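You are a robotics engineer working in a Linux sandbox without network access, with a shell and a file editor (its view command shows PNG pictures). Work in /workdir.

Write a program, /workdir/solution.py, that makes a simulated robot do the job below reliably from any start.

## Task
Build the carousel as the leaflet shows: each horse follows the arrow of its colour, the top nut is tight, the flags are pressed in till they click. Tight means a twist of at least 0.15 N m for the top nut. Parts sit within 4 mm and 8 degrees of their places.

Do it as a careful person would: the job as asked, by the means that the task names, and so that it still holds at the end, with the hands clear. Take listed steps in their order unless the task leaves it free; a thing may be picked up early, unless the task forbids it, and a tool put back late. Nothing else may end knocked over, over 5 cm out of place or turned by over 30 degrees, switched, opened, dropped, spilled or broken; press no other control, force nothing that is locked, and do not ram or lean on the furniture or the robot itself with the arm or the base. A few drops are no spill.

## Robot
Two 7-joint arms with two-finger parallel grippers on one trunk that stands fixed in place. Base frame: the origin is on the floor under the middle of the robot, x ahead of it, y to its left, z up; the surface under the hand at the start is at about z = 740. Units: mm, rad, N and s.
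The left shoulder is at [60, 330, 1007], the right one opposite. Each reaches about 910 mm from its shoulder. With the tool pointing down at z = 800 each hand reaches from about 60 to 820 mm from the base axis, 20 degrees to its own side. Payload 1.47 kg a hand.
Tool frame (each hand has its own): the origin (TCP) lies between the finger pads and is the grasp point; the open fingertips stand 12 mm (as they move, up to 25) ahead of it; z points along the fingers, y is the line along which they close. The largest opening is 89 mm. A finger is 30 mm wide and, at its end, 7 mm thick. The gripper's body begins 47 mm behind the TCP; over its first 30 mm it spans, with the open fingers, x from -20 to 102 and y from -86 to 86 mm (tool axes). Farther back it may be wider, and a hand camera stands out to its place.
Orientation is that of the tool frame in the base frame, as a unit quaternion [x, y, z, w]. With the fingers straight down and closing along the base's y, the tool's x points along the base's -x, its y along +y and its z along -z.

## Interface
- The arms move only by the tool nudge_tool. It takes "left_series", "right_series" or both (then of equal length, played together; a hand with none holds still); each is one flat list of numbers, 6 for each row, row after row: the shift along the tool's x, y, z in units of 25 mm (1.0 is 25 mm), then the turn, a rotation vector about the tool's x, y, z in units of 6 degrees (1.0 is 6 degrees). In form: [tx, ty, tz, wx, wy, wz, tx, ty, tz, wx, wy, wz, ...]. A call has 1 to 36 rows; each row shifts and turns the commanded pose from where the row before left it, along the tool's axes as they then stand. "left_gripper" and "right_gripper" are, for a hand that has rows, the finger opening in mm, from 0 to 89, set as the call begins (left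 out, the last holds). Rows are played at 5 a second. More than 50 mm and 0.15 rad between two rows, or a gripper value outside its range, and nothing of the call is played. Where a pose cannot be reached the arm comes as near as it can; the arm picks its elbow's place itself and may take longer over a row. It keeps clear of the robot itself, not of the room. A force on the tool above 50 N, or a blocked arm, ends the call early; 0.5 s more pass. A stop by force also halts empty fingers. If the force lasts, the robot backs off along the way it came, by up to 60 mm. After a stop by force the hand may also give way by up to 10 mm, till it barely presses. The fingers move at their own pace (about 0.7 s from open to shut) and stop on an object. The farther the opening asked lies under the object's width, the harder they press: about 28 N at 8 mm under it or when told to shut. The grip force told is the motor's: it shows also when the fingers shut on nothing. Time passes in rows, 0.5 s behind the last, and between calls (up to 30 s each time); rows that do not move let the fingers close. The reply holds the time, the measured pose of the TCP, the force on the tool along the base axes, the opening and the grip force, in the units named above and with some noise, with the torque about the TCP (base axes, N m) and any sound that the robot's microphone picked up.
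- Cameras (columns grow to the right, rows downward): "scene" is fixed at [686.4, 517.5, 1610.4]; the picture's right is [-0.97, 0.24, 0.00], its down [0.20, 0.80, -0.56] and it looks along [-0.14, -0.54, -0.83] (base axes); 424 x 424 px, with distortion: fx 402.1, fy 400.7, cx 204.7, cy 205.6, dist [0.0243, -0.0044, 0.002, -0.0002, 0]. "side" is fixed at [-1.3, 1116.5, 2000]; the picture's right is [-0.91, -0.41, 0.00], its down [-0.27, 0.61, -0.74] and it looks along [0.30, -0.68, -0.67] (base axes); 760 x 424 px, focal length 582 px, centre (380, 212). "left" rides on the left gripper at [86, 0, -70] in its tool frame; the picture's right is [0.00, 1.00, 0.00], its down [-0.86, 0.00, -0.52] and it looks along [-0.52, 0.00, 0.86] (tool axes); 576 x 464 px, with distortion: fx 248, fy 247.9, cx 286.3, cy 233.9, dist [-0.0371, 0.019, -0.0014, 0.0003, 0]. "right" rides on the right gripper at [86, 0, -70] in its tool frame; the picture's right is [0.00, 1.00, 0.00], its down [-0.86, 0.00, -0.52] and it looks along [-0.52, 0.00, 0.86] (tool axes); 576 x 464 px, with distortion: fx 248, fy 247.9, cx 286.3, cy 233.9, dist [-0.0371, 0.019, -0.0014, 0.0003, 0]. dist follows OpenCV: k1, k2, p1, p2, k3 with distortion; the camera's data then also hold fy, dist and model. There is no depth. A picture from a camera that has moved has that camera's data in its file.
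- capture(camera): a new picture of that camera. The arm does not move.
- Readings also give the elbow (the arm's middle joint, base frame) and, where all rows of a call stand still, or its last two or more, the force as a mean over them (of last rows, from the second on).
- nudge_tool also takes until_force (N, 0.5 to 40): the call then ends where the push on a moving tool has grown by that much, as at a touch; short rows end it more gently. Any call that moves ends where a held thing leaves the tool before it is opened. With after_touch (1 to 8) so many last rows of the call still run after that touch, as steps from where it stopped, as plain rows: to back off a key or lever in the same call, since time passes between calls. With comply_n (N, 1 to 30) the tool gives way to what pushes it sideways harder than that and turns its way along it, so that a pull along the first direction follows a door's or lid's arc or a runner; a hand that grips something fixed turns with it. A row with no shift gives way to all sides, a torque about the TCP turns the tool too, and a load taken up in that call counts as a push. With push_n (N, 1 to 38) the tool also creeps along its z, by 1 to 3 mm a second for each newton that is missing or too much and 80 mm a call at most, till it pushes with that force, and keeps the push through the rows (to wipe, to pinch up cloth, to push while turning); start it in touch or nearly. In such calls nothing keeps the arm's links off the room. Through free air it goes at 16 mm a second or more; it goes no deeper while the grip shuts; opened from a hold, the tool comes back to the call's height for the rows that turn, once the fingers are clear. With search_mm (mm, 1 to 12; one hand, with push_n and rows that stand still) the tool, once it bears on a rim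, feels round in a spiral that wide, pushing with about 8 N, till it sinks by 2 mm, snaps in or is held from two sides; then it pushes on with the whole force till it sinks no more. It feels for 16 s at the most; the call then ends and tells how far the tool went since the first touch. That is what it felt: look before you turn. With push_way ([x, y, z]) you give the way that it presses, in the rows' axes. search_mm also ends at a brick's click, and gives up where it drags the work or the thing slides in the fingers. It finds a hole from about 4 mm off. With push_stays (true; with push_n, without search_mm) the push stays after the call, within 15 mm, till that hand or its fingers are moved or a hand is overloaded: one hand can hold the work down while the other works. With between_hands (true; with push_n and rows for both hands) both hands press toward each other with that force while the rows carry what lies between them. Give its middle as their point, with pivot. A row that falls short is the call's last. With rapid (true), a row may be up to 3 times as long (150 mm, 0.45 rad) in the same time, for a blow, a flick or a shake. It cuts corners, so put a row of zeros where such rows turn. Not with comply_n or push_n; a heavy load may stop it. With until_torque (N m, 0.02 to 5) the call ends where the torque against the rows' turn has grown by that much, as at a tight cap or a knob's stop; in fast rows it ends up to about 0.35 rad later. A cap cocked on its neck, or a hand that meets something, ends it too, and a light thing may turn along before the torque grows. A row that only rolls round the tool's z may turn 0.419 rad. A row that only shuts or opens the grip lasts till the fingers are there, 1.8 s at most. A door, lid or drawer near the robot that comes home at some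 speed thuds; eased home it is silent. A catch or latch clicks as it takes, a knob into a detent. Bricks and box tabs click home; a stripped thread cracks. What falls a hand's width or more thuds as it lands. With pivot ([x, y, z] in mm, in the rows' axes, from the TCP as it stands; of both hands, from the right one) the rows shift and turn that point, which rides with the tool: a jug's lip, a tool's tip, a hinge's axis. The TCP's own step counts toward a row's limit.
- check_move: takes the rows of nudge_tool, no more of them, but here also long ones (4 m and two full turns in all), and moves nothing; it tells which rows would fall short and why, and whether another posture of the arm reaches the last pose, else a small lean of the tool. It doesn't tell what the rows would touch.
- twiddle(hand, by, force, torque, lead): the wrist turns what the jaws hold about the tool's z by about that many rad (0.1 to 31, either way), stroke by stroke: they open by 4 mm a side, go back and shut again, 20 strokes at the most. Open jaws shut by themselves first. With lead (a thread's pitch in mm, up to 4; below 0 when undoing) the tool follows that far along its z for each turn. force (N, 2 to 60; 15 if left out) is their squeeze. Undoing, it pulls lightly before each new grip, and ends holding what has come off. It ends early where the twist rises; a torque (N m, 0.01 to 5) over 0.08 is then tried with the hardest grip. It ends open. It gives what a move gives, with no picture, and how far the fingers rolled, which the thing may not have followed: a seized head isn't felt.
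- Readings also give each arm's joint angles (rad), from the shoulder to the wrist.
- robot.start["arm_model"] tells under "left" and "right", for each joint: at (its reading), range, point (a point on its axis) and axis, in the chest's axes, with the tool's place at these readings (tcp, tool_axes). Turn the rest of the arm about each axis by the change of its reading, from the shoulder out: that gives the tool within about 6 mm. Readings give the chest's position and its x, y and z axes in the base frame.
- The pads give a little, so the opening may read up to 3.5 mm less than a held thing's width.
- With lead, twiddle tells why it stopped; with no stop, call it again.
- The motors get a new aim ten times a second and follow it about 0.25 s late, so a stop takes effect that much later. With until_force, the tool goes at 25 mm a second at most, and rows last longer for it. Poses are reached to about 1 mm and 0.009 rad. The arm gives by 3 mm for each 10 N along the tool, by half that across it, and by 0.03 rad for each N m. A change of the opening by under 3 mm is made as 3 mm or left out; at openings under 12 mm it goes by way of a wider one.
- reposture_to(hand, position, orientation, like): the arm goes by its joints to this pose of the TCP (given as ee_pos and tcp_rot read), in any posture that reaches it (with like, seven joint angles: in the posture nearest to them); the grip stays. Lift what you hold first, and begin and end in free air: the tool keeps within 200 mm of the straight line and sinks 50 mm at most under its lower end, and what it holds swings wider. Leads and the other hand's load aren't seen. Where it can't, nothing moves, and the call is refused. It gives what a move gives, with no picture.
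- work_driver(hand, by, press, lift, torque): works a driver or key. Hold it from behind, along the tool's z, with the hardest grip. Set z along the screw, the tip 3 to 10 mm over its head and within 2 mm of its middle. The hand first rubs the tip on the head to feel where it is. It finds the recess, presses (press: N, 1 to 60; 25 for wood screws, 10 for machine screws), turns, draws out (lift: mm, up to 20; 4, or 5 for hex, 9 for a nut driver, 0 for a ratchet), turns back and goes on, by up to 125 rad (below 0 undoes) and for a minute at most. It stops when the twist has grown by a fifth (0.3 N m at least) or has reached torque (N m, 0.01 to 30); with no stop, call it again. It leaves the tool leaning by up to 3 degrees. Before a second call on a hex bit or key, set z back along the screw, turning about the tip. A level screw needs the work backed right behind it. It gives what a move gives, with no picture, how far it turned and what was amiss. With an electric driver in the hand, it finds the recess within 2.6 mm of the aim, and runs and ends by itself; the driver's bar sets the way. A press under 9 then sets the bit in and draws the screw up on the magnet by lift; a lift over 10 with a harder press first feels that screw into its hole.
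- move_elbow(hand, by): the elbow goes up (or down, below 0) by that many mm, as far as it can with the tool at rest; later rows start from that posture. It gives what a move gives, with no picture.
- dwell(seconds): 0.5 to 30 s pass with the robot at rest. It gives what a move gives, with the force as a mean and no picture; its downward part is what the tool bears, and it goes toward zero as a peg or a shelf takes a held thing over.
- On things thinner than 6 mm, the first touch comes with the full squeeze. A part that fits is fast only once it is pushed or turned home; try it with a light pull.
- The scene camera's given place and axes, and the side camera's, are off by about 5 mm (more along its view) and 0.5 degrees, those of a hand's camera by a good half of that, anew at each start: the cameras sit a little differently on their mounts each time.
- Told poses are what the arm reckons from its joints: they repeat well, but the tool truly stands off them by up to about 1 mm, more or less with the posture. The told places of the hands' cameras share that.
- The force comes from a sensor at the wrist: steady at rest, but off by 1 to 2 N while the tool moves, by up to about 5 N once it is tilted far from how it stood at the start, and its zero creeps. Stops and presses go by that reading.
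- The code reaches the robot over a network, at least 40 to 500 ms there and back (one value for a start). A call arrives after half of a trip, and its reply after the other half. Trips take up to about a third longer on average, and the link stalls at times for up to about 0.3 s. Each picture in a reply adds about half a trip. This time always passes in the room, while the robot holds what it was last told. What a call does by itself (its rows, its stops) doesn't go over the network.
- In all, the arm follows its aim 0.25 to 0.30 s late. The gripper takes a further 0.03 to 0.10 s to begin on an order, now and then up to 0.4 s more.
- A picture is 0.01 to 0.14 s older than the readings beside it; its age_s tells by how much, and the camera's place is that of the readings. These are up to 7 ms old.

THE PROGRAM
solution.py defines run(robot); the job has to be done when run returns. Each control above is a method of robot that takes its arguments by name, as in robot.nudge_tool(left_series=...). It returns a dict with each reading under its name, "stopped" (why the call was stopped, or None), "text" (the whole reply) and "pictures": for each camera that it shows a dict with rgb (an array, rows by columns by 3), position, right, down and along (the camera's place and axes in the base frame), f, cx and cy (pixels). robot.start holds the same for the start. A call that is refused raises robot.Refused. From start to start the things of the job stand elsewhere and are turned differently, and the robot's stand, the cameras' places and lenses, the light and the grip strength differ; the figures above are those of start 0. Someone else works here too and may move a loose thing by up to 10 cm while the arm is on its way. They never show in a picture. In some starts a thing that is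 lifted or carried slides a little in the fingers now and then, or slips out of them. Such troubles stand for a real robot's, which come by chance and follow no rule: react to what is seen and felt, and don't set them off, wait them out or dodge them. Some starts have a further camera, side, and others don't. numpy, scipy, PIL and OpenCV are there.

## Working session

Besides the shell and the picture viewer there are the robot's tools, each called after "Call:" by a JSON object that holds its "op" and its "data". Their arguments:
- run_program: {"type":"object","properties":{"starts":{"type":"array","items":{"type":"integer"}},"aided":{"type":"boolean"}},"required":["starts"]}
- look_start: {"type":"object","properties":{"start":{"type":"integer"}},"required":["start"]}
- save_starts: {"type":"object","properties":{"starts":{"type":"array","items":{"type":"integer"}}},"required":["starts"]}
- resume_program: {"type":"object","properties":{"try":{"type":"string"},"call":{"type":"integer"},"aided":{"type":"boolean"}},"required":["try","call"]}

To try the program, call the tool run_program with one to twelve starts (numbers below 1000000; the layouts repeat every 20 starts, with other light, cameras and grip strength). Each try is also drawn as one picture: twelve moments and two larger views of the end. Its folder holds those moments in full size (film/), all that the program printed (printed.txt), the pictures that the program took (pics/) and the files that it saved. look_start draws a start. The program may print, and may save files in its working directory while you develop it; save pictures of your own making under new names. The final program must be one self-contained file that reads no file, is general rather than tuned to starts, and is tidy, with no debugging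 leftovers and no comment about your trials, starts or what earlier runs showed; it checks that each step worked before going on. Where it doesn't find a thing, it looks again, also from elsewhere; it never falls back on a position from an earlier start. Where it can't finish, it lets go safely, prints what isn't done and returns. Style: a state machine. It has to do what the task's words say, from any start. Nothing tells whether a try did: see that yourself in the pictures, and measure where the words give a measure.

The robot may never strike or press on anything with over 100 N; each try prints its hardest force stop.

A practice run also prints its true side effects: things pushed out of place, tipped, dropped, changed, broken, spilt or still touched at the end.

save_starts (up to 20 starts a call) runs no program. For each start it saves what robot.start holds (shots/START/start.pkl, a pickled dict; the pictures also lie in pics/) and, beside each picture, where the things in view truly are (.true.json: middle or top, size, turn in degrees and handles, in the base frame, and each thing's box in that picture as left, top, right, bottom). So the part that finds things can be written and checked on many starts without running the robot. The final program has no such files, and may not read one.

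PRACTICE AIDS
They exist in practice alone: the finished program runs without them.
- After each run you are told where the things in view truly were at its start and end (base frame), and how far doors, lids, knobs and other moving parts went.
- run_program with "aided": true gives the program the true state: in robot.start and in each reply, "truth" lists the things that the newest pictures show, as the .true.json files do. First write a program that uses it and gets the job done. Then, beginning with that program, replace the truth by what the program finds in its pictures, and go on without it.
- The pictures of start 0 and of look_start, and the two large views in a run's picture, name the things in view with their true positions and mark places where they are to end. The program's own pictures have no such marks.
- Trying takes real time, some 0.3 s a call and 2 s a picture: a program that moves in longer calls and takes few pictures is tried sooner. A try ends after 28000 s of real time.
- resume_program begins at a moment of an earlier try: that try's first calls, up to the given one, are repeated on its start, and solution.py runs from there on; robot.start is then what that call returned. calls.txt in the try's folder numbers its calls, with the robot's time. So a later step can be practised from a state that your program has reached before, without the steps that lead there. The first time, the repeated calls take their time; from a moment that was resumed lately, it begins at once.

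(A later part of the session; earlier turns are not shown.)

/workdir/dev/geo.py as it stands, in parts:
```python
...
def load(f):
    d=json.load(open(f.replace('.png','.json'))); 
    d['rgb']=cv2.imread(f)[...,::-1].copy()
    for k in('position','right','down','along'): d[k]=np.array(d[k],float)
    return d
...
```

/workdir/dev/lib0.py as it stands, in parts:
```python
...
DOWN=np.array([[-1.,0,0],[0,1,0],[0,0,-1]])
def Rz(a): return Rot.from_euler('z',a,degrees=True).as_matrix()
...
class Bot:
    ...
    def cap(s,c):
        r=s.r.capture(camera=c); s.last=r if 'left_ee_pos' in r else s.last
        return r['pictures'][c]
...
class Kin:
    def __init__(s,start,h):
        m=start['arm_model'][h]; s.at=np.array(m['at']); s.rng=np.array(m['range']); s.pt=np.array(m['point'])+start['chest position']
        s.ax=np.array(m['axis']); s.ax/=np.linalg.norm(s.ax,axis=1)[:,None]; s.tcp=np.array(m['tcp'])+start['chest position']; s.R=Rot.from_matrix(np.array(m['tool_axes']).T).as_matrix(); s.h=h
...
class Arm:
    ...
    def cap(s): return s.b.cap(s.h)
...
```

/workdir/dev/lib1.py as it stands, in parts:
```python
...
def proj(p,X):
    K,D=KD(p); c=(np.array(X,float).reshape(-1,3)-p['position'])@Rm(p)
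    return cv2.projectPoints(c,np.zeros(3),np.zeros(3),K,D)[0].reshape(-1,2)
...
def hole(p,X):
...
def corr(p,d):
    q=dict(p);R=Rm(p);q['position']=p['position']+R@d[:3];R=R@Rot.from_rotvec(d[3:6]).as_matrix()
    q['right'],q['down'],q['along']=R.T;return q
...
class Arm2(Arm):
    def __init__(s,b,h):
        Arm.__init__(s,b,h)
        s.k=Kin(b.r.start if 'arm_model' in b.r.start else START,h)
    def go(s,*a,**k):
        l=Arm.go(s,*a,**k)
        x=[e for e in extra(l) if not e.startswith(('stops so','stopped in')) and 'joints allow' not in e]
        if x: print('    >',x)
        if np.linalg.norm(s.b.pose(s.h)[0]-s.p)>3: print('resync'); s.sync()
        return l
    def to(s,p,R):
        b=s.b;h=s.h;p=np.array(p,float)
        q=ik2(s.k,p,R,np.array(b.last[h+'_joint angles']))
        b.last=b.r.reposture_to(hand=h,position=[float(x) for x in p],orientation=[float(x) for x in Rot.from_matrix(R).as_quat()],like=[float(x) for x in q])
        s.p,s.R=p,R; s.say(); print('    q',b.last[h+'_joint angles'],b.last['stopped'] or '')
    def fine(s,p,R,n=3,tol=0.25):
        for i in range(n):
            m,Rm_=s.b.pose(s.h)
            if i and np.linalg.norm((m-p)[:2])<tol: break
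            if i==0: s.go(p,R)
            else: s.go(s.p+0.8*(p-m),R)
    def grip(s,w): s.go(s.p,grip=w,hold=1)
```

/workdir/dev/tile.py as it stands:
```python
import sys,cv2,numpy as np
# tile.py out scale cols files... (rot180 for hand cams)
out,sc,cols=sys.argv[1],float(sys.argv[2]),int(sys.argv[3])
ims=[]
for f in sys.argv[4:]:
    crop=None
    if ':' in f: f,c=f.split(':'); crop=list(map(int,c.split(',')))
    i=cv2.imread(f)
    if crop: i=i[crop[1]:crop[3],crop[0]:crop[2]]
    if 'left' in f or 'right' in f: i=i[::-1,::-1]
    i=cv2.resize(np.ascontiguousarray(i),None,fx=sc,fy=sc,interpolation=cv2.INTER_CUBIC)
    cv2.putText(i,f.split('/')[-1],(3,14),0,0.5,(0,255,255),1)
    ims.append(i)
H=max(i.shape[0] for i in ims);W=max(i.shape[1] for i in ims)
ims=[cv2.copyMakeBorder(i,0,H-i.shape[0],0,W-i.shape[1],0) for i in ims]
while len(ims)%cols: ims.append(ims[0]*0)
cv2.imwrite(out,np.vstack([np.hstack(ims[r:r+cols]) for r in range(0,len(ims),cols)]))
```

```bash
cd /workdir; P=runs/005_start12/pics; python3 dev/tile.py v/a.png 2.2 3 $P/{025,027,029}_left.png:150,70,430,390 $P/{039,041,047}_right.png:150,120,430,440
```

```text
(no output)
```

View /workdir/v/a.png

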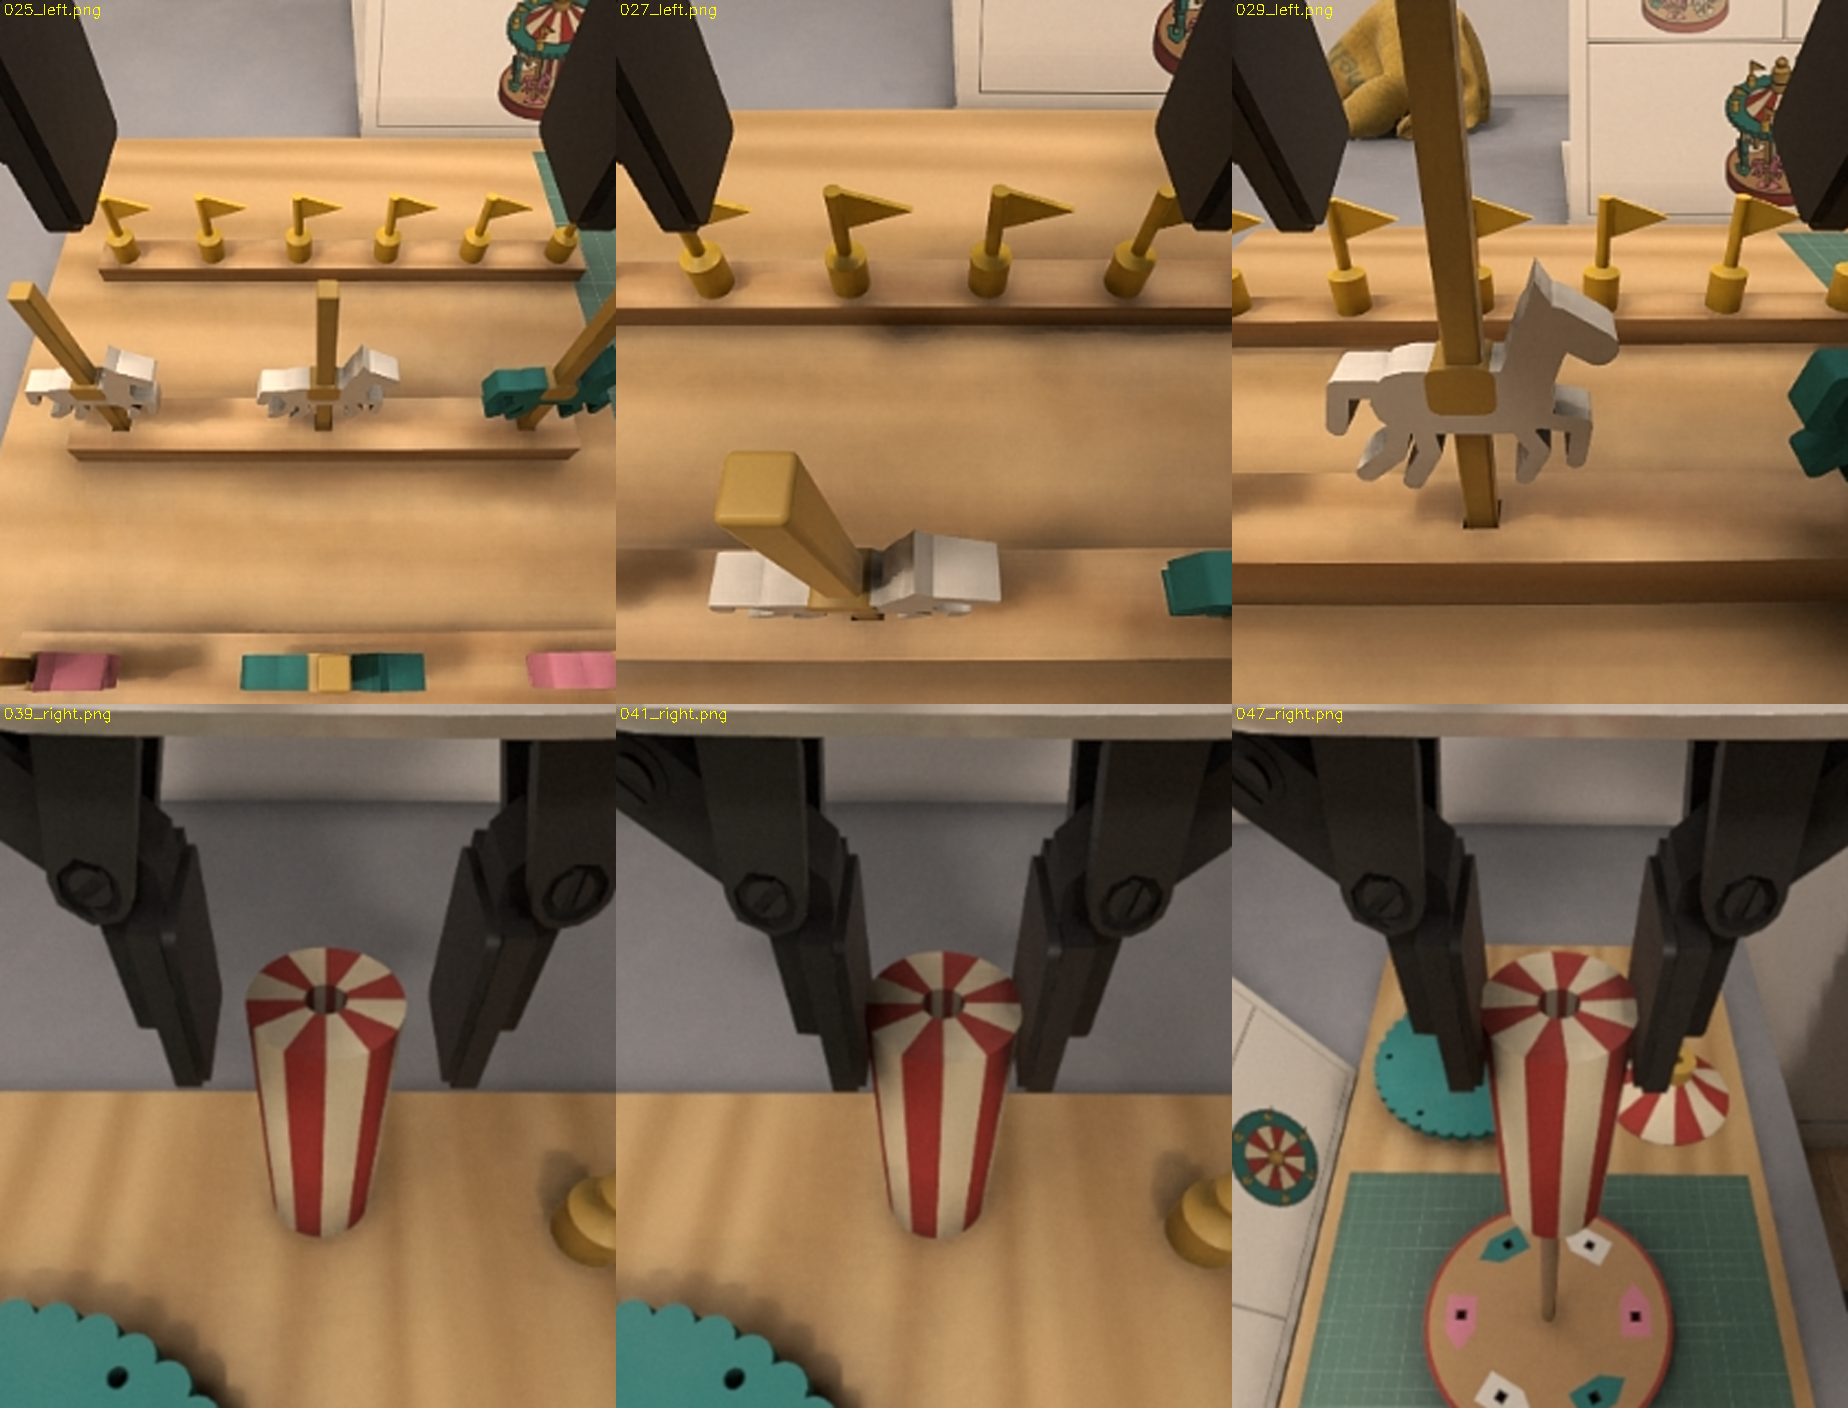

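```bash
cd /workdir; python3 - <<'E'
import pickle
d=pickle.load(open('shots/12/start.pkl','rb'))
open('dev/st12.py','w').write('START='+repr({k:d[k] for k in('arm_model','chest position')})+'\n')
E
cat > dev/e5.py <<'E'
def run(robot):
    print('arm_model' in robot.start)
    b=Bot(robot); L=Arm2(b,'left'); R=Arm2(b,'right')
    c=np.array([597.6,18.7]); cl=np.array([597.0,20.3]); D=Rz(-90)@DOWN
    R.to(np.r_[c,1030],D)
    R.fine(np.r_[c,1020],D)
    R.go(np.r_[R.p[:2],995],until_force=4,step=3)
    if b.last['stopped']: 
        R.go(R.p,hold=5,push_n=8,search_mm=3)
    R.go(np.r_[R.p[:2],940],until_force=5,step=5)
    R.go(np.r_[R.p[:2],862],until_force=5,step=5); R.cap()
    R.grip(44); R.go(R.p+[0,0,90]); R.cap()
    R.to([450,-200,1000],D)
    off=np.r_[cl-[598,20],0]
    for p,th in (((568,255),240),((483,255),300)):
        L.to(np.r_[p,900]+off,DOWN); L.grip(20)
        L.fine(np.r_[p,856]+off,DOWN); L.cap(); L.grip(0); L.cap()
        L.go(L.p+[0,0,25],step=3); L.go(L.p+[0,0,150]);
        Rt=Rz(th-180)@DOWN; h=cl+53*np.array([np.cos(np.radians(th)),np.sin(np.radians(th))])
        L.to(np.r_[h,1040],Rt); L.go(np.r_[h,890]); L.fine(np.r_[h,879],Rt); L.cap()
        L.go(L.p+[0,0,-30],until_force=3,step=2); L.cap()
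        L.go(L.p,hold=5,push_n=10,search_mm=3); L.cap()
        L.grip(16); L.go(L.p+[0,0,40],step=10); L.cap(); L.go(L.p+[0,0,100])
E
cat dev/lib0.py dev/lib1.py dev/st12.py dev/e5.py > solution.py
```

```text
(no output)
```

Call:
{"op": "resume_program", "data": {"try": "runs/005_start12", "call": 39}}

```text
start 12: the program crashed; ended at 112 s after 40 calls; force stops 0; side effects: carousel horse is still touched; picture: runs/006_start12/film.png
truly, at the start (base frame, mm): striped column middle [578.0, -305.0, 793.0], turned -90.0 degrees; pink horse middle [483.0, 335.0, 800.0], turned -90.0 degrees; white horse middle [568.0, 255.0, 800.0], turned -90.0 degrees; teal horse middle [483.0, 255.0, 800.0], turned -90.0 degrees; pink horse middle [483.0, 175.0, 800.0], turned -90.0 degrees; white horse middle [568.0, 335.0, 800.0], turned -90.0 degrees; teal horse middle [568.0, 175.0, 800.0], turned -90.0 degrees; canopy disc middle [663.0, -185.0, 772.0], turned -90.0 degrees; striped roof middle [503.0, -165.0, 770.0], turned -90.0 degrees; top nut middle [488.0, -290.0, 766.0], turned 90.0 degrees; flag peg middle [658.0, 343.0, 774.0], turned -90.0 degrees; flag peg middle [658.0, 301.0, 774.0], turned -90.0 degrees; flag peg middle [658.0, 259.0, 774.0], turned -90.0 degrees; flag peg middle [658.0, 217.0, 774.0], turned -90.0 degrees; flag peg middle [658.0, 175.0, 774.0], turned -90.0 degrees; flag peg middle [658.0, 133.0, 774.0], turned -90.0 degrees
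truly, at the end (base frame, mm): striped column middle [595.0, 21.0, 812.0], turned -84.0 degrees; pink horse middle [483.0, 335.0, 800.0], turned -90.0 degrees; white horse middle [569.0, -24.0, 804.0], turned -30.0 degrees; teal horse middle [483.0, 256.0, 970.0], turned -90.0 degrees; pink horse middle [483.0, 175.0, 800.0], turned -90.0 degrees; white horse middle [568.0, 335.0, 800.0], turned -90.0 degrees; teal horse middle [568.0, 175.0, 800.0], turned -90.0 degrees; canopy disc middle [663.0, -185.0, 772.0], turned -90.0 degrees; striped roof middle [503.0, -165.0, 770.0], turned -90.0 degrees; top nut middle [488.0, -290.0, 766.0], turned 90.0 degrees; flag peg middle [658.0, 343.0, 774.0], turned -90.0 degrees; flag peg middle [658.0, 301.0, 774.0], turned -90.0 degrees; flag peg middle [658.0, 259.0, 774.0], turned -90.0 degrees; flag peg middle [658.0, 217.0, 774.0], turned -90.0 degrees; flag peg middle [658.0, 175.0, 774.0], turned -90.0 degrees; flag peg middle [658.0, 133.0, 774.0], turned -90.0 degrees
op 6.0 27.1 el [235.1, 215.0, 1218.7]
STOP stopped in row 6 (left hand): it sank and bears again, or is held from two sides; the commanded pose is now the measured one
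l 96.1 [570.5 -25.6 875.2] err [ -2.4  -3.7 -15.2] [-0.24  0.65  0.26] F [-0.3, 0.0, 1.1] M [-0.06, 0.06, 0.01] op 6.0 26.2 el [240.1, 213.1, 1213.1]
    > ['the left tool went since the first touch: [-2.8, -3.2, -15.2]']
l 97.4 [568.1 -29.3 860. ] err [ 0.   0.  -0.1] [0.1  0.06 0.06] F [0.1, 0.2, -0.1] M [-0.04, 0.02, 0.01] op 16.0 0.0 el [240.1, 213.1, 1213.1]
l 98.8 [568.1 -29.3 900. ] err [ 0.1  0.5 -0.6] [-0.04 -0.16  0.  ] F [0.1, 0.2, -0.1] M [-0.03, 0.02, 0.0] op 16.0 0.0 el [232.0, 218.0, 1222.1]
l 100.3 [ 568.1  -29.3 1000. ] err [-0.6  0.5 -1.6] [-0.04 -0.16  0.  ] F [-0.1, -0.1, -0.9] M [0.02, -0.01, 0.0] op 16.0 0.0 el [225.2, 222.1, 1229.9]
l 103.0 [482.  255.3 900. ] err [-0.4 -0.4 -0.5] [ 0.11  0.11 -0.23] F [0.0, 0.1, -0.2] M [-0.04, 0.0, -0.01] op 16.0 0.1 el [102.1, 349.0, 1301.1]
    q [1.269, -0.105, -1.077, 2.3, -0.12, 0.895, -2.876] 
l 104.2 [482.  255.3 900. ] err [-0.1 -0.3 -0.3] [ 0.23  0.11 -0.23] F [0.0, 0.1, -0.3] M [-0.03, 0.0, 0.0] op 20.1 0.1 el [102.1, 349.0, 1301.1]
l 105.2 [482.  255.3 856. ] err [-0.2  0.5  0.1] [ 0.23  0.23 -0.11] F [0.1, 0.1, 0.1] M [0.0, 0.02, 0.01] op 20.1 0.0 el [117.0, 303.1, 1297.9]
l 106.0 [482.2 254.9 855.9] err [-0.4  0.4  0.5] [ 0.23  0.11 -0.23] F [0.1, -0.4, 0.3] M [0.05, 0.02, 0.01] op 20.1 0.0 el [116.9, 303.9, 1298.0]
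l 107.3 [482.2 254.9 855.9] err [ 0.  -0.5 -0. ] [ 0.23  0.11 -0.23] F [-0.1, -0.2, 0.2] M [0.01, -0.01, 0.0] op 6.0 27.1 el [117.9, 302.1, 1298.1]
l 109.9 [482.2 254.9 880.9] err [ 0.  -0.1  0.6] [ 0.11  0.11 -0.23] F [-0.4, -0.3, -0.3] M [0.04, -0.06, 0.0] op 6.0 27.3 el [109.1, 330.1, 1301.1]
l 111.7 [ 482.2  254.9 1030.9] err [-0.8  0.4  0.1] [ 0.23  0.11 -0.23] F [0.1, -0.2, -0.2] M [0.01, 0.03, 0.01] op 6.0 26.9 el [79.9, 397.8, 1296.0]
Traceback (most recent call last):
  File "solution.py", line 186, in run
    L.to(np.r_[h,1040],Rt); L.go(np.r_[h,890]); L.fine(np.r_[h,879],Rt); L.cap()
    ~~~~^^^^^^^^^^^^^^^^^^
  File "solution.py", line 156, in to
    q=ik2(s.k,p,R,np.array(b.last[h+'_joint angles']))
  File "solution.py", line 142, in ik2
    raise Exception('no ik')
Exception: no ik
```

```bash
cd /workdir; ls runs; head -24 runs/006*/printed.txt | cut -c1-330
```

```text
002_start0
003_start0
004_start0
005_start12
006_start12
True
r 55.8 [ 597.6   18.7 1030. ] err [ 0.  -0.2  0. ] [0.   0.   0.16] F [0.0, 0.1, -0.3] M [0.0, 0.01, 0.01] op 33.7 28.1 el [245.8, -211.9, 1207.2]
    q [0.557, 0.656, 0.035, 0.937, -0.021, 1.548, -0.99] 
r 56.8 [ 597.6   18.7 1020. ] err [ 0.  -0.2  0.1] [0.   0.   0.16] F [0.2, 0.0, -0.3] M [-0.01, 0.02, 0.0] op 33.7 27.6 el [244.0, -213.0, 1209.9]
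r 59.1 [597.6  18.7 995. ] err [-0.1 -0.1  0.1] [0.   0.   0.16] F [0.1, 0.3, -0.3] M [-0.04, 0.02, 0.01] op 33.7 27.5 el [241.8, -215.9, 1213.0]
r 62.0 [597.6  18.7 940. ] err [ 0.4 -0.1 -0.5] [0.   0.   0.16] F [0.2, 0.2, -0.3] M [-0.02, 0.03, 0.01] op 33.7 28.1 el [241.8, -215.9, 1213.0]
STOP stopped in row 16 (right hand): the force on the tool changed by as much as was asked; the commanded pose now lies on the row's line, as far along as the tool got
r 65.9 [597.6  18.7 862. ] err [0.4 0.4 9.9] [ 0.16 -0.32  0.16] F [-1.1, -1.0, 1.1] M [0.06, -0.04, 0.01] op 33.7 27.5 el [250.1, -213.0, 1203.9]
r 67.2 [598.   19.1 871.9] err [-0.9 -0.5 -0.2] [-0.16  0.49  0.  ] F [0.1, -0.1, 0.2] M [0.02, 0.02, 0.01] op 43.5 0.0 el [250.9, -213.1, 1202.9]
r 68.6 [598.   19.1 961.9] err [-0.2  0.   0.4] [-0.16  0.49  0.  ] F [0.1, 0.2, 0.1] M [-0.01, 0.02, 0.0] op 43.5 0.1 el [243.1, -217.8, 1213.0]
r 70.8 [ 450. -200. 1000.] err [-0.4 -0.6 -0.1] [ 0.08 -0.08 -0.16] F [0.2, 0.3, 0.0] M [-0.03, 0.02, 0.0] op 43.5 0.1 el [49.1, -335.0, 1303.9]
    q [0.339, -0.218, -0.016, 2.178, -0.003, 1.182, -1.243] 
l 72.4 [567.  255.3 900. ] err [ 0.1  0.1 -0.2] [ 0.    0.   -0.11] F [0.4, -0.1, 0.4] M [0.01, 0.07, 0.0] op 88.7 0.2 el [176.0, 341.9, 1280.8]
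    q [-0.323, 0.239, 0.501, 1.977, -0.14, 0.958, -2.897] 
l 74.0 [567.  255.3 900. ] err [ 0.1  0.2 -0.1] [ 0.    0.   -0.11] F [0.3, -0.1, 0.3] M [0.01, 0.06, 0.0] op 20.4 0.1 el [176.0, 341.9, 1280.8]
l 75.0 [567.  255.3 856. ] err [ 0.1 -0.6  0. ] [ 0.    0.   -0.11] F [-0.4, 0.0, 0.1] M [-0.01, -0.06, 0.01] op 20.4 0.0 el [195.2, 346.9, 1272.0]
l 75.8 [566.9 255.8 856. ] err [-0.  -0.6  0.3] [ 0.    0.   -0.11] F [-0.6, 0.1, -0.4] M [-0.02, -0.07, 0.01] op 20.4 0.1 el [193.9, 346.8, 1272.0]
l 77.1 [566.9 255.8 856. ] err [-0.3  0.4  0.3] [ 0.    0.   -0.11] F [-0.3, -0.4, -0.2] M [-0.03, -0.02, 0.01] op 6.0 27.1 el [193.9, 346.8, 1272.0]
l 79.6 [566.9 255.8 881. ] err [0.1 0.4 0.3] [ 0.    0.   -0.11] F [-0.3, 0.1, -0.3] M [-0.02, -0.04, 0.01] op 6.0 27.2 el [183.0, 344.0, 1278.2]
l 81.6 [ 566.9  255.8 1031. ] err [-0.4  0.1  0.7] [ 0.    0.   -0.11] F [-0.3, -0.5, 0.6] M [0.07, -0.04, 0.01] op 6.0 27.2 el [146.1, 333.0, 1292.1]
l 84.2 [ 570.5  -25.6 1040. ] err [-0.1 -0.5 -0.6] [ 0.14  0.21 -0.16] F [0.3, 0.0, -0.3] M [-0.02, 0.07, 0.0] op 6.0 27.2 el [227.0, 217.1, 1226.1]
    q [0.588, 0.565, 0.035, 1.056, -0.019, 1.525, -1.478] 
l 85.8 [570.5 -25.6 890. ] err [ 0.1 -0.6  0.6] [ 0.1   0.06 -0.16] F [-0.3, 0.1, 0.2] M [-0.03, -0.03, 0.0] op 6.0 27.3 el [232.0, 216.1, 1222.2]
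l 86.6 [570.5 -25.6 879. ] err [-0.2 -0.   0.4] [ 0.14  0.21 -0.16] F [0.0, 0.1, -0.1] M [-0.02, 0.01, 0.01] op 6.0 27.1 el [234.0, 215.9, 1220.3]
```

```bash
cd /workdir; sed -n 25,30p runs/006*/printed.txt | cut -c1-330; P=runs/006_start12/pics; ls $P/*.png | xargs -n1 basename | tr '\n' ' '; F=($(ls $P/*_left.png | grep -v 000_)); python3 dev/tile.py v/a.png 2.2 3 ${F[-7]}:150,120,430,440 ${F[-6]}:150,120,430,440 ${F[-5]}:150,120,430,440 ${F[-4]}:150,120,430,440 ${F[-3]}:150,120,430,440  ${F[-1]}:150,120,430,440
```

```text
STOP stopped in row 5 (left hand): the force on the tool changed by as much as was asked; the commanded pose now lies on the row's line, as far along as the tool got
l 88.2 [570.5 -25.6 849. ] err [ 0.  -0.  26.2] [ 0.14  0.21 -0.16] F [0.1, -0.3, 0.3] M [0.02, 0.0, 0.0] op 6.0 27.1 el [235.1, 215.0, 1218.7]
STOP stopped in row 6 (left hand): it sank and bears again, or is held from two sides; the commanded pose is now the measured one
l 96.1 [570.5 -25.6 875.2] err [ -2.4  -3.7 -15.2] [-0.24  0.65  0.26] F [-0.3, 0.0, 1.1] M [-0.06, 0.06, 0.01] op 6.0 26.2 el [240.1, 213.1, 1213.1]
    > ['the left tool went since the first touch: [-2.8, -3.2, -15.2]']
l 97.4 [568.1 -29.3 860. ] err [ 0.   0.  -0.1] [0.1  0.06 0.06] F [0.1, 0.2, -0.1] M [-0.04, 0.02, 0.01] op 16.0 0.0 el [240.1, 213.1, 1213.1]
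048_right.png 055_right.png 059_right.png 066_left.png 068_left.png 076_left.png 078_left.png 081_left.png 084_left.png 091_left.png 093_left.png 
```

View /workdir/v/a.png

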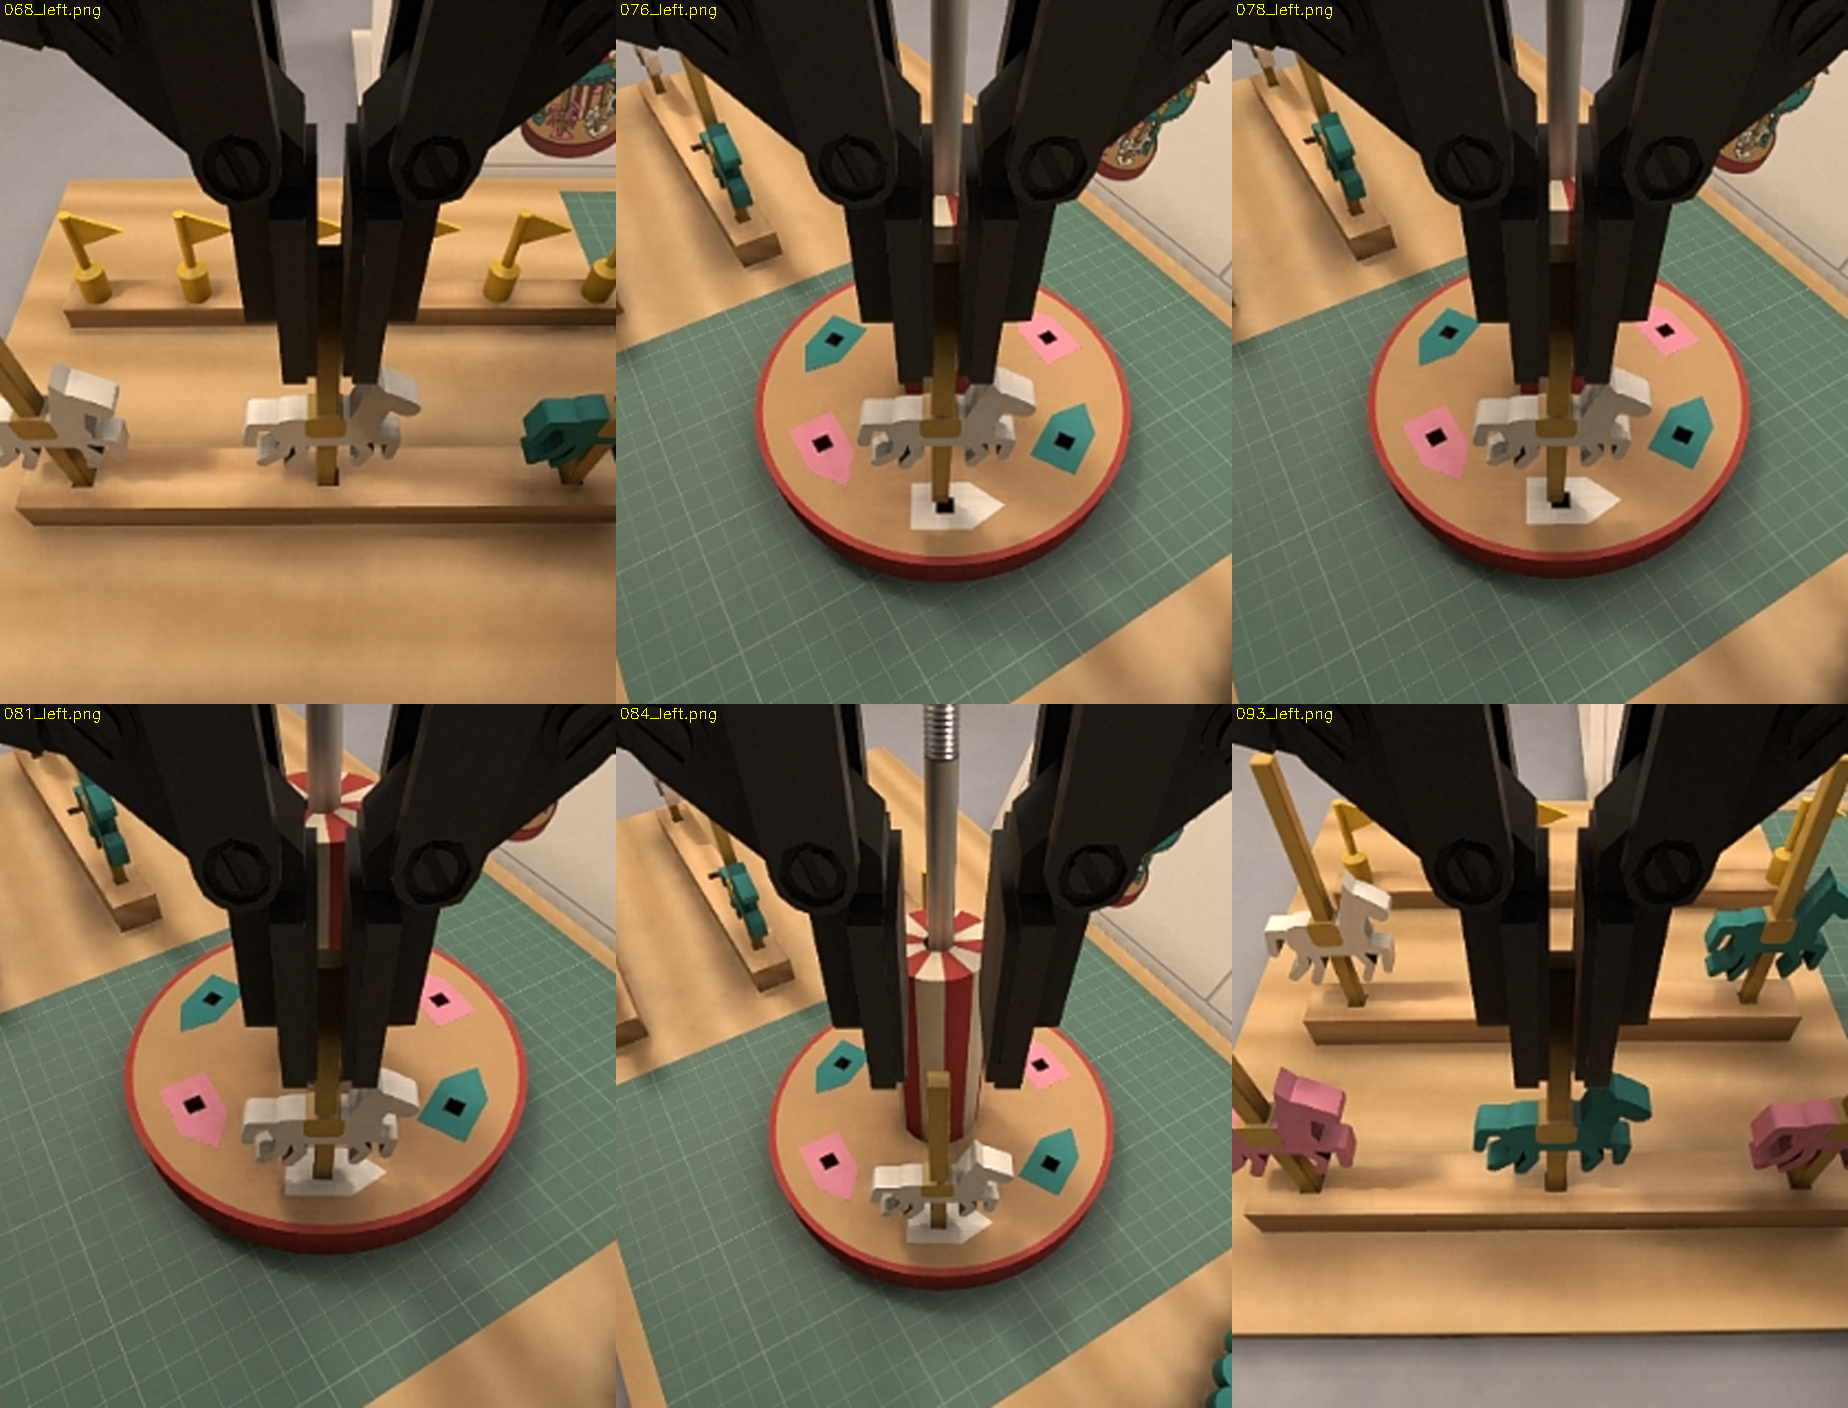

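```bash
cd /workdir; cat > dev/m1.py <<'E'
import sys,glob; sys.path.insert(0,'dev')
from geo import load
exec(open('dev/lib0.py').read()); exec(open('dev/lib1.py').read())
cal={'right':[1.8732, -0.5747, -2.408, -0.0002, 0.0014, -0.0057, 597.6058, 18.6988, 767.4838, 0.002],'left':[2.2165, -0.7124, 6.2003, 0.0001, 0.0023, 0.0035, 597.0208, 20.2842, 768.4842, 0.0027]}
for f in sys.argv[1:]:
    c=np.array(cal['left' if 'left' in f else 'right']);p=corr(load(f),c[:6]);obs=[]
    for k in range(6):
        h=hole(p,[597+53*np.cos(k*np.pi/3),20+53*np.sin(k*np.pi/3),768])
        if h and 28<h[1]<45: obs.append((k,h[0]))
    if len(obs)<2: print(f,'none');continue
    r=least_squares(lambda v:np.concatenate([proj(p,[v[0]+53*np.cos(k*np.pi/3+v[2]),v[1]+53*np.sin(k*np.pi/3+v[2]),c[8]])[0]-uv for k,uv in obs]),[598,20,0],loss='cauchy',f_scale=.3)
    print(f,r.x[:2].round(2),np.degrees(r.x[2]).round(2),r.fun.round(1))
E
python3 dev/m1.py runs/005_start12/pics/047_right.png runs/006_start12/pics/{055_right,059_right,076_left,078_left,081_left,084_left}.png
```

```text
runs/005_start12/pics/047_right.png none
runs/006_start12/pics/055_right.png [597.41  18.95] 0.15 [-0.1 -0.  -0.   0.  -0.   0.1  0.1 -0.1]
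runs/006_start12/pics/059_right.png [597.92  18.75] 0.18 [-0.1  0.   0.  -0.1  0.   0. ]
runs/006_start12/pics/076_left.png [597.05  20.54] 0.12 [ 0.   0.  -0.1  0.   0.  -0.1  0.1  0. ]
runs/006_start12/pics/078_left.png [597.    20.58] 0.03 [ 0.1 -0.  -0.1  0.  -0.   0.  -0.6 -1.5  0.2 -0. ]
runs/006_start12/pics/081_left.png [595.16  21.05] -1.24 [-0.1 -0.1 -0.1 -0.   0.2 -1.3  0.   0.2]
runs/006_start12/pics/084_left.png [595.04  20.72] -1.28 [-0.1  0.   0.  -0.1  0.   0. ]
```

```bash
cd /workdir; cat > dev/e6.py <<'E'
def run(robot):
    b=Bot(robot); L=Arm2(b,'left'); R=Arm2(b,'right')
    c=np.array([597.6,18.7]); cl=np.array([597.0,20.3]); D=Rz(-90)@DOWN; off=np.r_[c-[598,20],0]
    R.to(np.r_[c,1030],D)
    R.fine(np.r_[c,1020],D)
    R.go(np.r_[R.p[:2],875],until_force=5,step=5)
    R.grip(44); R.go(R.p+[0,0,90])
    for nm,xy,zt,zb,seat in(('disc',(663,-185),796,761,856),('roof',(503,-165),804,749,864),('nut',(488,-290),777,749,906)):
        print('=====',nm)
        R.to(np.r_[xy,900]+off,D); R.grip(40)
        R.fine(np.r_[xy,zt]+off,D); R.cap(); R.grip(0); R.cap()
        R.go(R.p+[0,0,30],step=10); R.go(np.r_[xy[0],xy[1]+20,925+zt-zb]); R.go(np.r_[c,930+zt-zb]); R.fine(np.r_[c,924+zt-zb],D); R.cap()
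        R.go(np.r_[R.p[:2],seat-4+zt-zb],until_force=4,step=3); R.cap()
        if nm!='nut':
            R.grip(40); R.go(R.p+[0,0,60]); R.cap()
    b.cap('scene')
E
cat dev/lib0.py dev/lib1.py dev/st12.py dev/e6.py > solution.py
```

```text
(no output)
```

Call:
{"op": "resume_program", "data": {"try": "runs/005_start12", "call": 39}}

```text
start 12: the program ran to its end; ended at 127 s after 60 calls; force stops 0; side effects: carousel finial is still touched; picture: runs/007_start12/film.png
truly, at the start (base frame, mm): striped column middle [578.0, -305.0, 793.0], turned -90.0 degrees; pink horse middle [483.0, 335.0, 800.0], turned -90.0 degrees; white horse middle [568.0, 255.0, 800.0], turned -90.0 degrees; teal horse middle [483.0, 255.0, 800.0], turned -90.0 degrees; pink horse middle [483.0, 175.0, 800.0], turned -90.0 degrees; white horse middle [568.0, 335.0, 800.0], turned -90.0 degrees; teal horse middle [568.0, 175.0, 800.0], turned -90.0 degrees; canopy disc middle [663.0, -185.0, 772.0], turned -90.0 degrees; striped roof middle [503.0, -165.0, 770.0], turned -90.0 degrees; top nut middle [488.0, -290.0, 766.0], turned 90.0 degrees; flag peg middle [658.0, 343.0, 774.0], turned -90.0 degrees; flag peg middle [658.0, 301.0, 774.0], turned -90.0 degrees; flag peg middle [658.0, 259.0, 774.0], turned -90.0 degrees; flag peg middle [658.0, 217.0, 774.0], turned -90.0 degrees; flag peg middle [658.0, 175.0, 774.0], turned -90.0 degrees; flag peg middle [658.0, 133.0, 774.0], turned -90.0 degrees
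truly, at the end (base frame, mm): striped column middle [597.0, 21.0, 812.0], turned -83.0 degrees; pink horse middle [483.0, 335.0, 800.0], turned -90.0 degrees; white horse middle [568.0, 255.0, 800.0], turned -90.0 degrees; teal horse middle [483.0, 255.0, 800.0], turned -90.0 degrees; pink horse middle [483.0, 175.0, 800.0], turned -90.0 degrees; white horse middle [568.0, 335.0, 800.0], turned -90.0 degrees; teal horse middle [568.0, 175.0, 800.0], turned -90.0 degrees; canopy disc middle [597.0, 21.0, 867.0], turned -90.0 degrees; striped roof middle [597.0, 21.0, 885.0], turned -90.0 degrees; top nut middle [597.0, 20.0, 930.0], turned 90.0 degrees; flag peg middle [658.0, 343.0, 774.0], turned -90.0 degrees; flag peg middle [658.0, 301.0, 774.0], turned -90.0 degrees; flag peg middle [658.0, 259.0, 774.0], turned -90.0 degrees; flag peg middle [658.0, 217.0, 774.0], turned -90.0 degrees; flag peg middle [658.0, 175.0, 774.0], turned -90.0 degrees; flag peg middle [658.0, 133.0, 774.0], turned -90.0 degrees
01] op 28.1 28.1 el [246.1, -218.9, 1211.1]
r 107.5 [597.8  19.4 918.9] err [0. 0. 0.] [0. 0. 0.] F [0.2, 0.3, 0.4] M [-0.03, 0.03, 0.01] op 40.0 0.1 el [246.1, -218.9, 1211.1]
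r 108.7 [597.8  19.4 978.9] err [-0.2 -0.1 -0.1] [ 0.08 -0.08  0.  ] F [0.1, 0.4, 0.4] M [-0.06, 0.0, 0.02] op 40.0 0.1 el [242.9, -220.0, 1215.1]
===== nut
r 111.2 [ 487.6 -291.3  900. ] err [-0.2 -0.5  0. ] [ 0.   -0.16 -0.16] F [0.4, 0.4, 0.3] M [-0.05, 0.05, 0.01] op 40.0 0.0 el [98.1, -327.0, 1301.9]
    q [0.138, -0.049, -0.047, 2.302, -0.003, 0.888, -1.477] 
r 112.2 [ 487.6 -291.3  900. ] err [ 0.1 -0.3 -0.1] [-0.08 -0.08 -0.16] F [0.3, 0.4, 0.2] M [-0.05, 0.05, 0.01] op 40.0 0.1 el [98.1, -327.0, 1301.9]
r 113.8 [ 487.6 -291.3  777. ] err [-0.2 -0.2 -0.4] [ 0.    0.   -0.16] F [0.3, 0.4, 0.3] M [-0.04, 0.05, 0.01] op 40.0 0.1 el [174.9, -317.0, 1281.1]
r 114.6 [ 487.8 -291.1  777.3] err [-0.5 -0.5 -0.4] [ 0.   -0.16 -0.  ] F [0.3, 0.5, 0.4] M [-0.06, 0.05, 0.01] op 40.0 0.0 el [174.3, -317.0, 1281.9]
r 115.4 [ 488.  -290.9  777.4] err [ 0.6 -0.1 -0.5] [ 0.   -0.16 -0.  ] F [0.2, 0.3, 0.1] M [-0.03, 0.03, 0.02] op 40.0 0.0 el [175.0, -317.0, 1281.0]
r 116.7 [ 488.  -290.9  777.4] err [ 0.4 -0.1  0.3] [ 0.   -0.16 -0.  ] F [0.3, 0.3, 0.2] M [-0.03, 0.05, 0.0] op 24.8 27.6 el [173.9, -316.8, 1281.9]
r 118.0 [ 488.  -290.9  807.4] err [-0.2 -0.2  0.2] [ 0.  0. -0.] F [0.2, 0.4, 0.0] M [-0.05, 0.02, 0.0] op 24.8 27.9 el [152.0, -320.1, 1290.1]
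r 119.7 [ 488. -270.  953.] err [-0.4  0.4  0.1] [-0.08 -0.08 -0.  ] F [0.2, 0.4, 0.1] M [-0.04, 0.02, 0.0] op 24.8 27.8 el [80.0, -326.9, 1304.0]
r 122.5 [597.6  18.7 958. ] err [ 0.4 -0.5  0.6] [-0.08 -0.08 -0.16] F [0.6, 0.7, 0.3] M [-0.09, 0.08, 0.01] op 24.8 27.8 el [247.8, -225.9, 1213.0]
r 123.3 [597.6  18.7 952. ] err [ 0.5 -0.4  0.1] [-0.08 -0.08 -0.16] F [0.3, 0.5, 0.1] M [-0.06, 0.06, 0.0] op 24.8 27.9 el [247.8, -225.9, 1213.0]
r 124.1 [597.2  19.  951.9] err [ 0.9 -0.6  0.7] [-0.08 -0.08 -0.16] F [0.4, 0.4, 0.1] M [-0.06, 0.06, 0.0] op 24.8 27.8 el [247.8, -225.9, 1213.0]
r 124.9 [596.8  19.3 951.4] err [-0.4 -0.4 -0.1] [-0.08 -0.08 -0.16] F [0.3, 0.2, 0.3] M [-0.01, 0.04, 0.01] op 24.8 27.8 el [247.0, -226.1, 1214.0]
STOP stopped in row 6 (right hand): the force on the tool changed by as much as was asked; the commanded pose now lies on the row's line, as far along as the tool got
r 126.7 [596.8  19.3 930. ] err [ 0.9 -1.  11.8] [-0.08 -0.24 -0.16] F [0.4, 0.0, 1.1] M [-0.03, 0.01, 0.0] op 24.8 27.4 el [248.0, -225.8, 1213.1]
```

```bash
cd /workdir; grep -A12 '== disc' runs/007*/printed.txt | cut -c1-200 | tail -9; tail -2 runs/007*/calls.txt;  P=runs/007_start12/pics; F=($(ls $P/*_right.png | grep -v 000_)); echo ${F[@]} | sed 's/runs.007_start12.pics.//g'; python3 dev/tile.py v/a.png 1.6 3 ${F[2]}:100,100,480,440 ${F[3]}:100,100,480,440 ${F[5]}:100,100,480,440 ${F[8]}:100,100,480,440 ${F[10]}:100,100,480,440  ${F[-1]}:100,100,480,440
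```

```text
r 71.2 [ 662.6 -186.3  796. ] err [0.4 0.  0.4] [ 0.16  0.   -0.  ] F [0.5, 0.6, 0.3] M [-0.07, 0.06, 0.01] op 39.6 0.0 el [283.1, -279.9, 1198.1]
r 72.0 [ 662.3 -186.3  795.7] err [ 0.4 -0.2  0.2] [ 0.16  0.   -0.  ] F [0.3, 0.2, 0.2] M [-0.03, 0.05, 0.01] op 39.6 0.0 el [283.1, -279.9, 1198.1]
r 73.3 [ 662.3 -186.3  795.7] err [ 0.4 -0.2  0.3] [ 0.16  0.   -0.  ] F [0.1, 0.2, 0.3] M [-0.03, 0.04, 0.0] op 26.0 28.0 el [283.1, -279.9, 1198.1]
r 74.6 [ 662.3 -186.3  825.7] err [-0.6 -0.4 -0.2] [ 0.08  0.08 -0.  ] F [0.5, 0.4, -1.1] M [-0.04, 0.08, 0.01] op 26.0 27.6 el [274.0, -281.9, 1209.2]
r 76.4 [ 663. -165.  960.] err [-0.1  0.4  0.1] [ 0.16  0.   -0.16] F [0.1, -0.1, -0.7] M [0.01, 0.01, 0.0] op 26.0 28.3 el [253.1, -281.0, 1229.1]
r 78.4 [597.6  18.7 965. ] err [ 0.1 -0.2 -0.9] [ 0.    0.   -0.08] F [0.4, -0.1, -0.7] M [0.02, 0.05, 0.0] op 26.0 28.1 el [245.0, -222.1, 1213.9]
r 79.2 [597.6  18.7 959. ] err [-0.1  0.1  0.5] [ 0.16  0.   -0.08] F [0.0, 0.1, -0.4] M [-0.01, 0.0, 0.0] op 26.0 28.0 el [245.1, -223.0, 1213.8]
STOP stopped in row 24 (right hand): the force on the tool changed by as much as was asked; the commanded pose now lies on the row's line, as far along as the tool got
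r 85.0 [597.6  18.7 887. ] err [0.3 0.2 3.9] [ 0.16  0.   -0.08] F [0.0, 0.2, 0.5] M [-0.02, 0.02, 0.01] op 26.0 28.0 el [252.0, -219.8, 1206.1]
98 126.8 s capture
99 126.8 s capture
049_right.png 063_right.png 065_right.png 071_right.png 074_right.png 077_right.png 082_right.png 084_right.png 092_right.png 095_right.png 098_right.png 105_right.png 107_right.png 115_right.png 118_right.png
```

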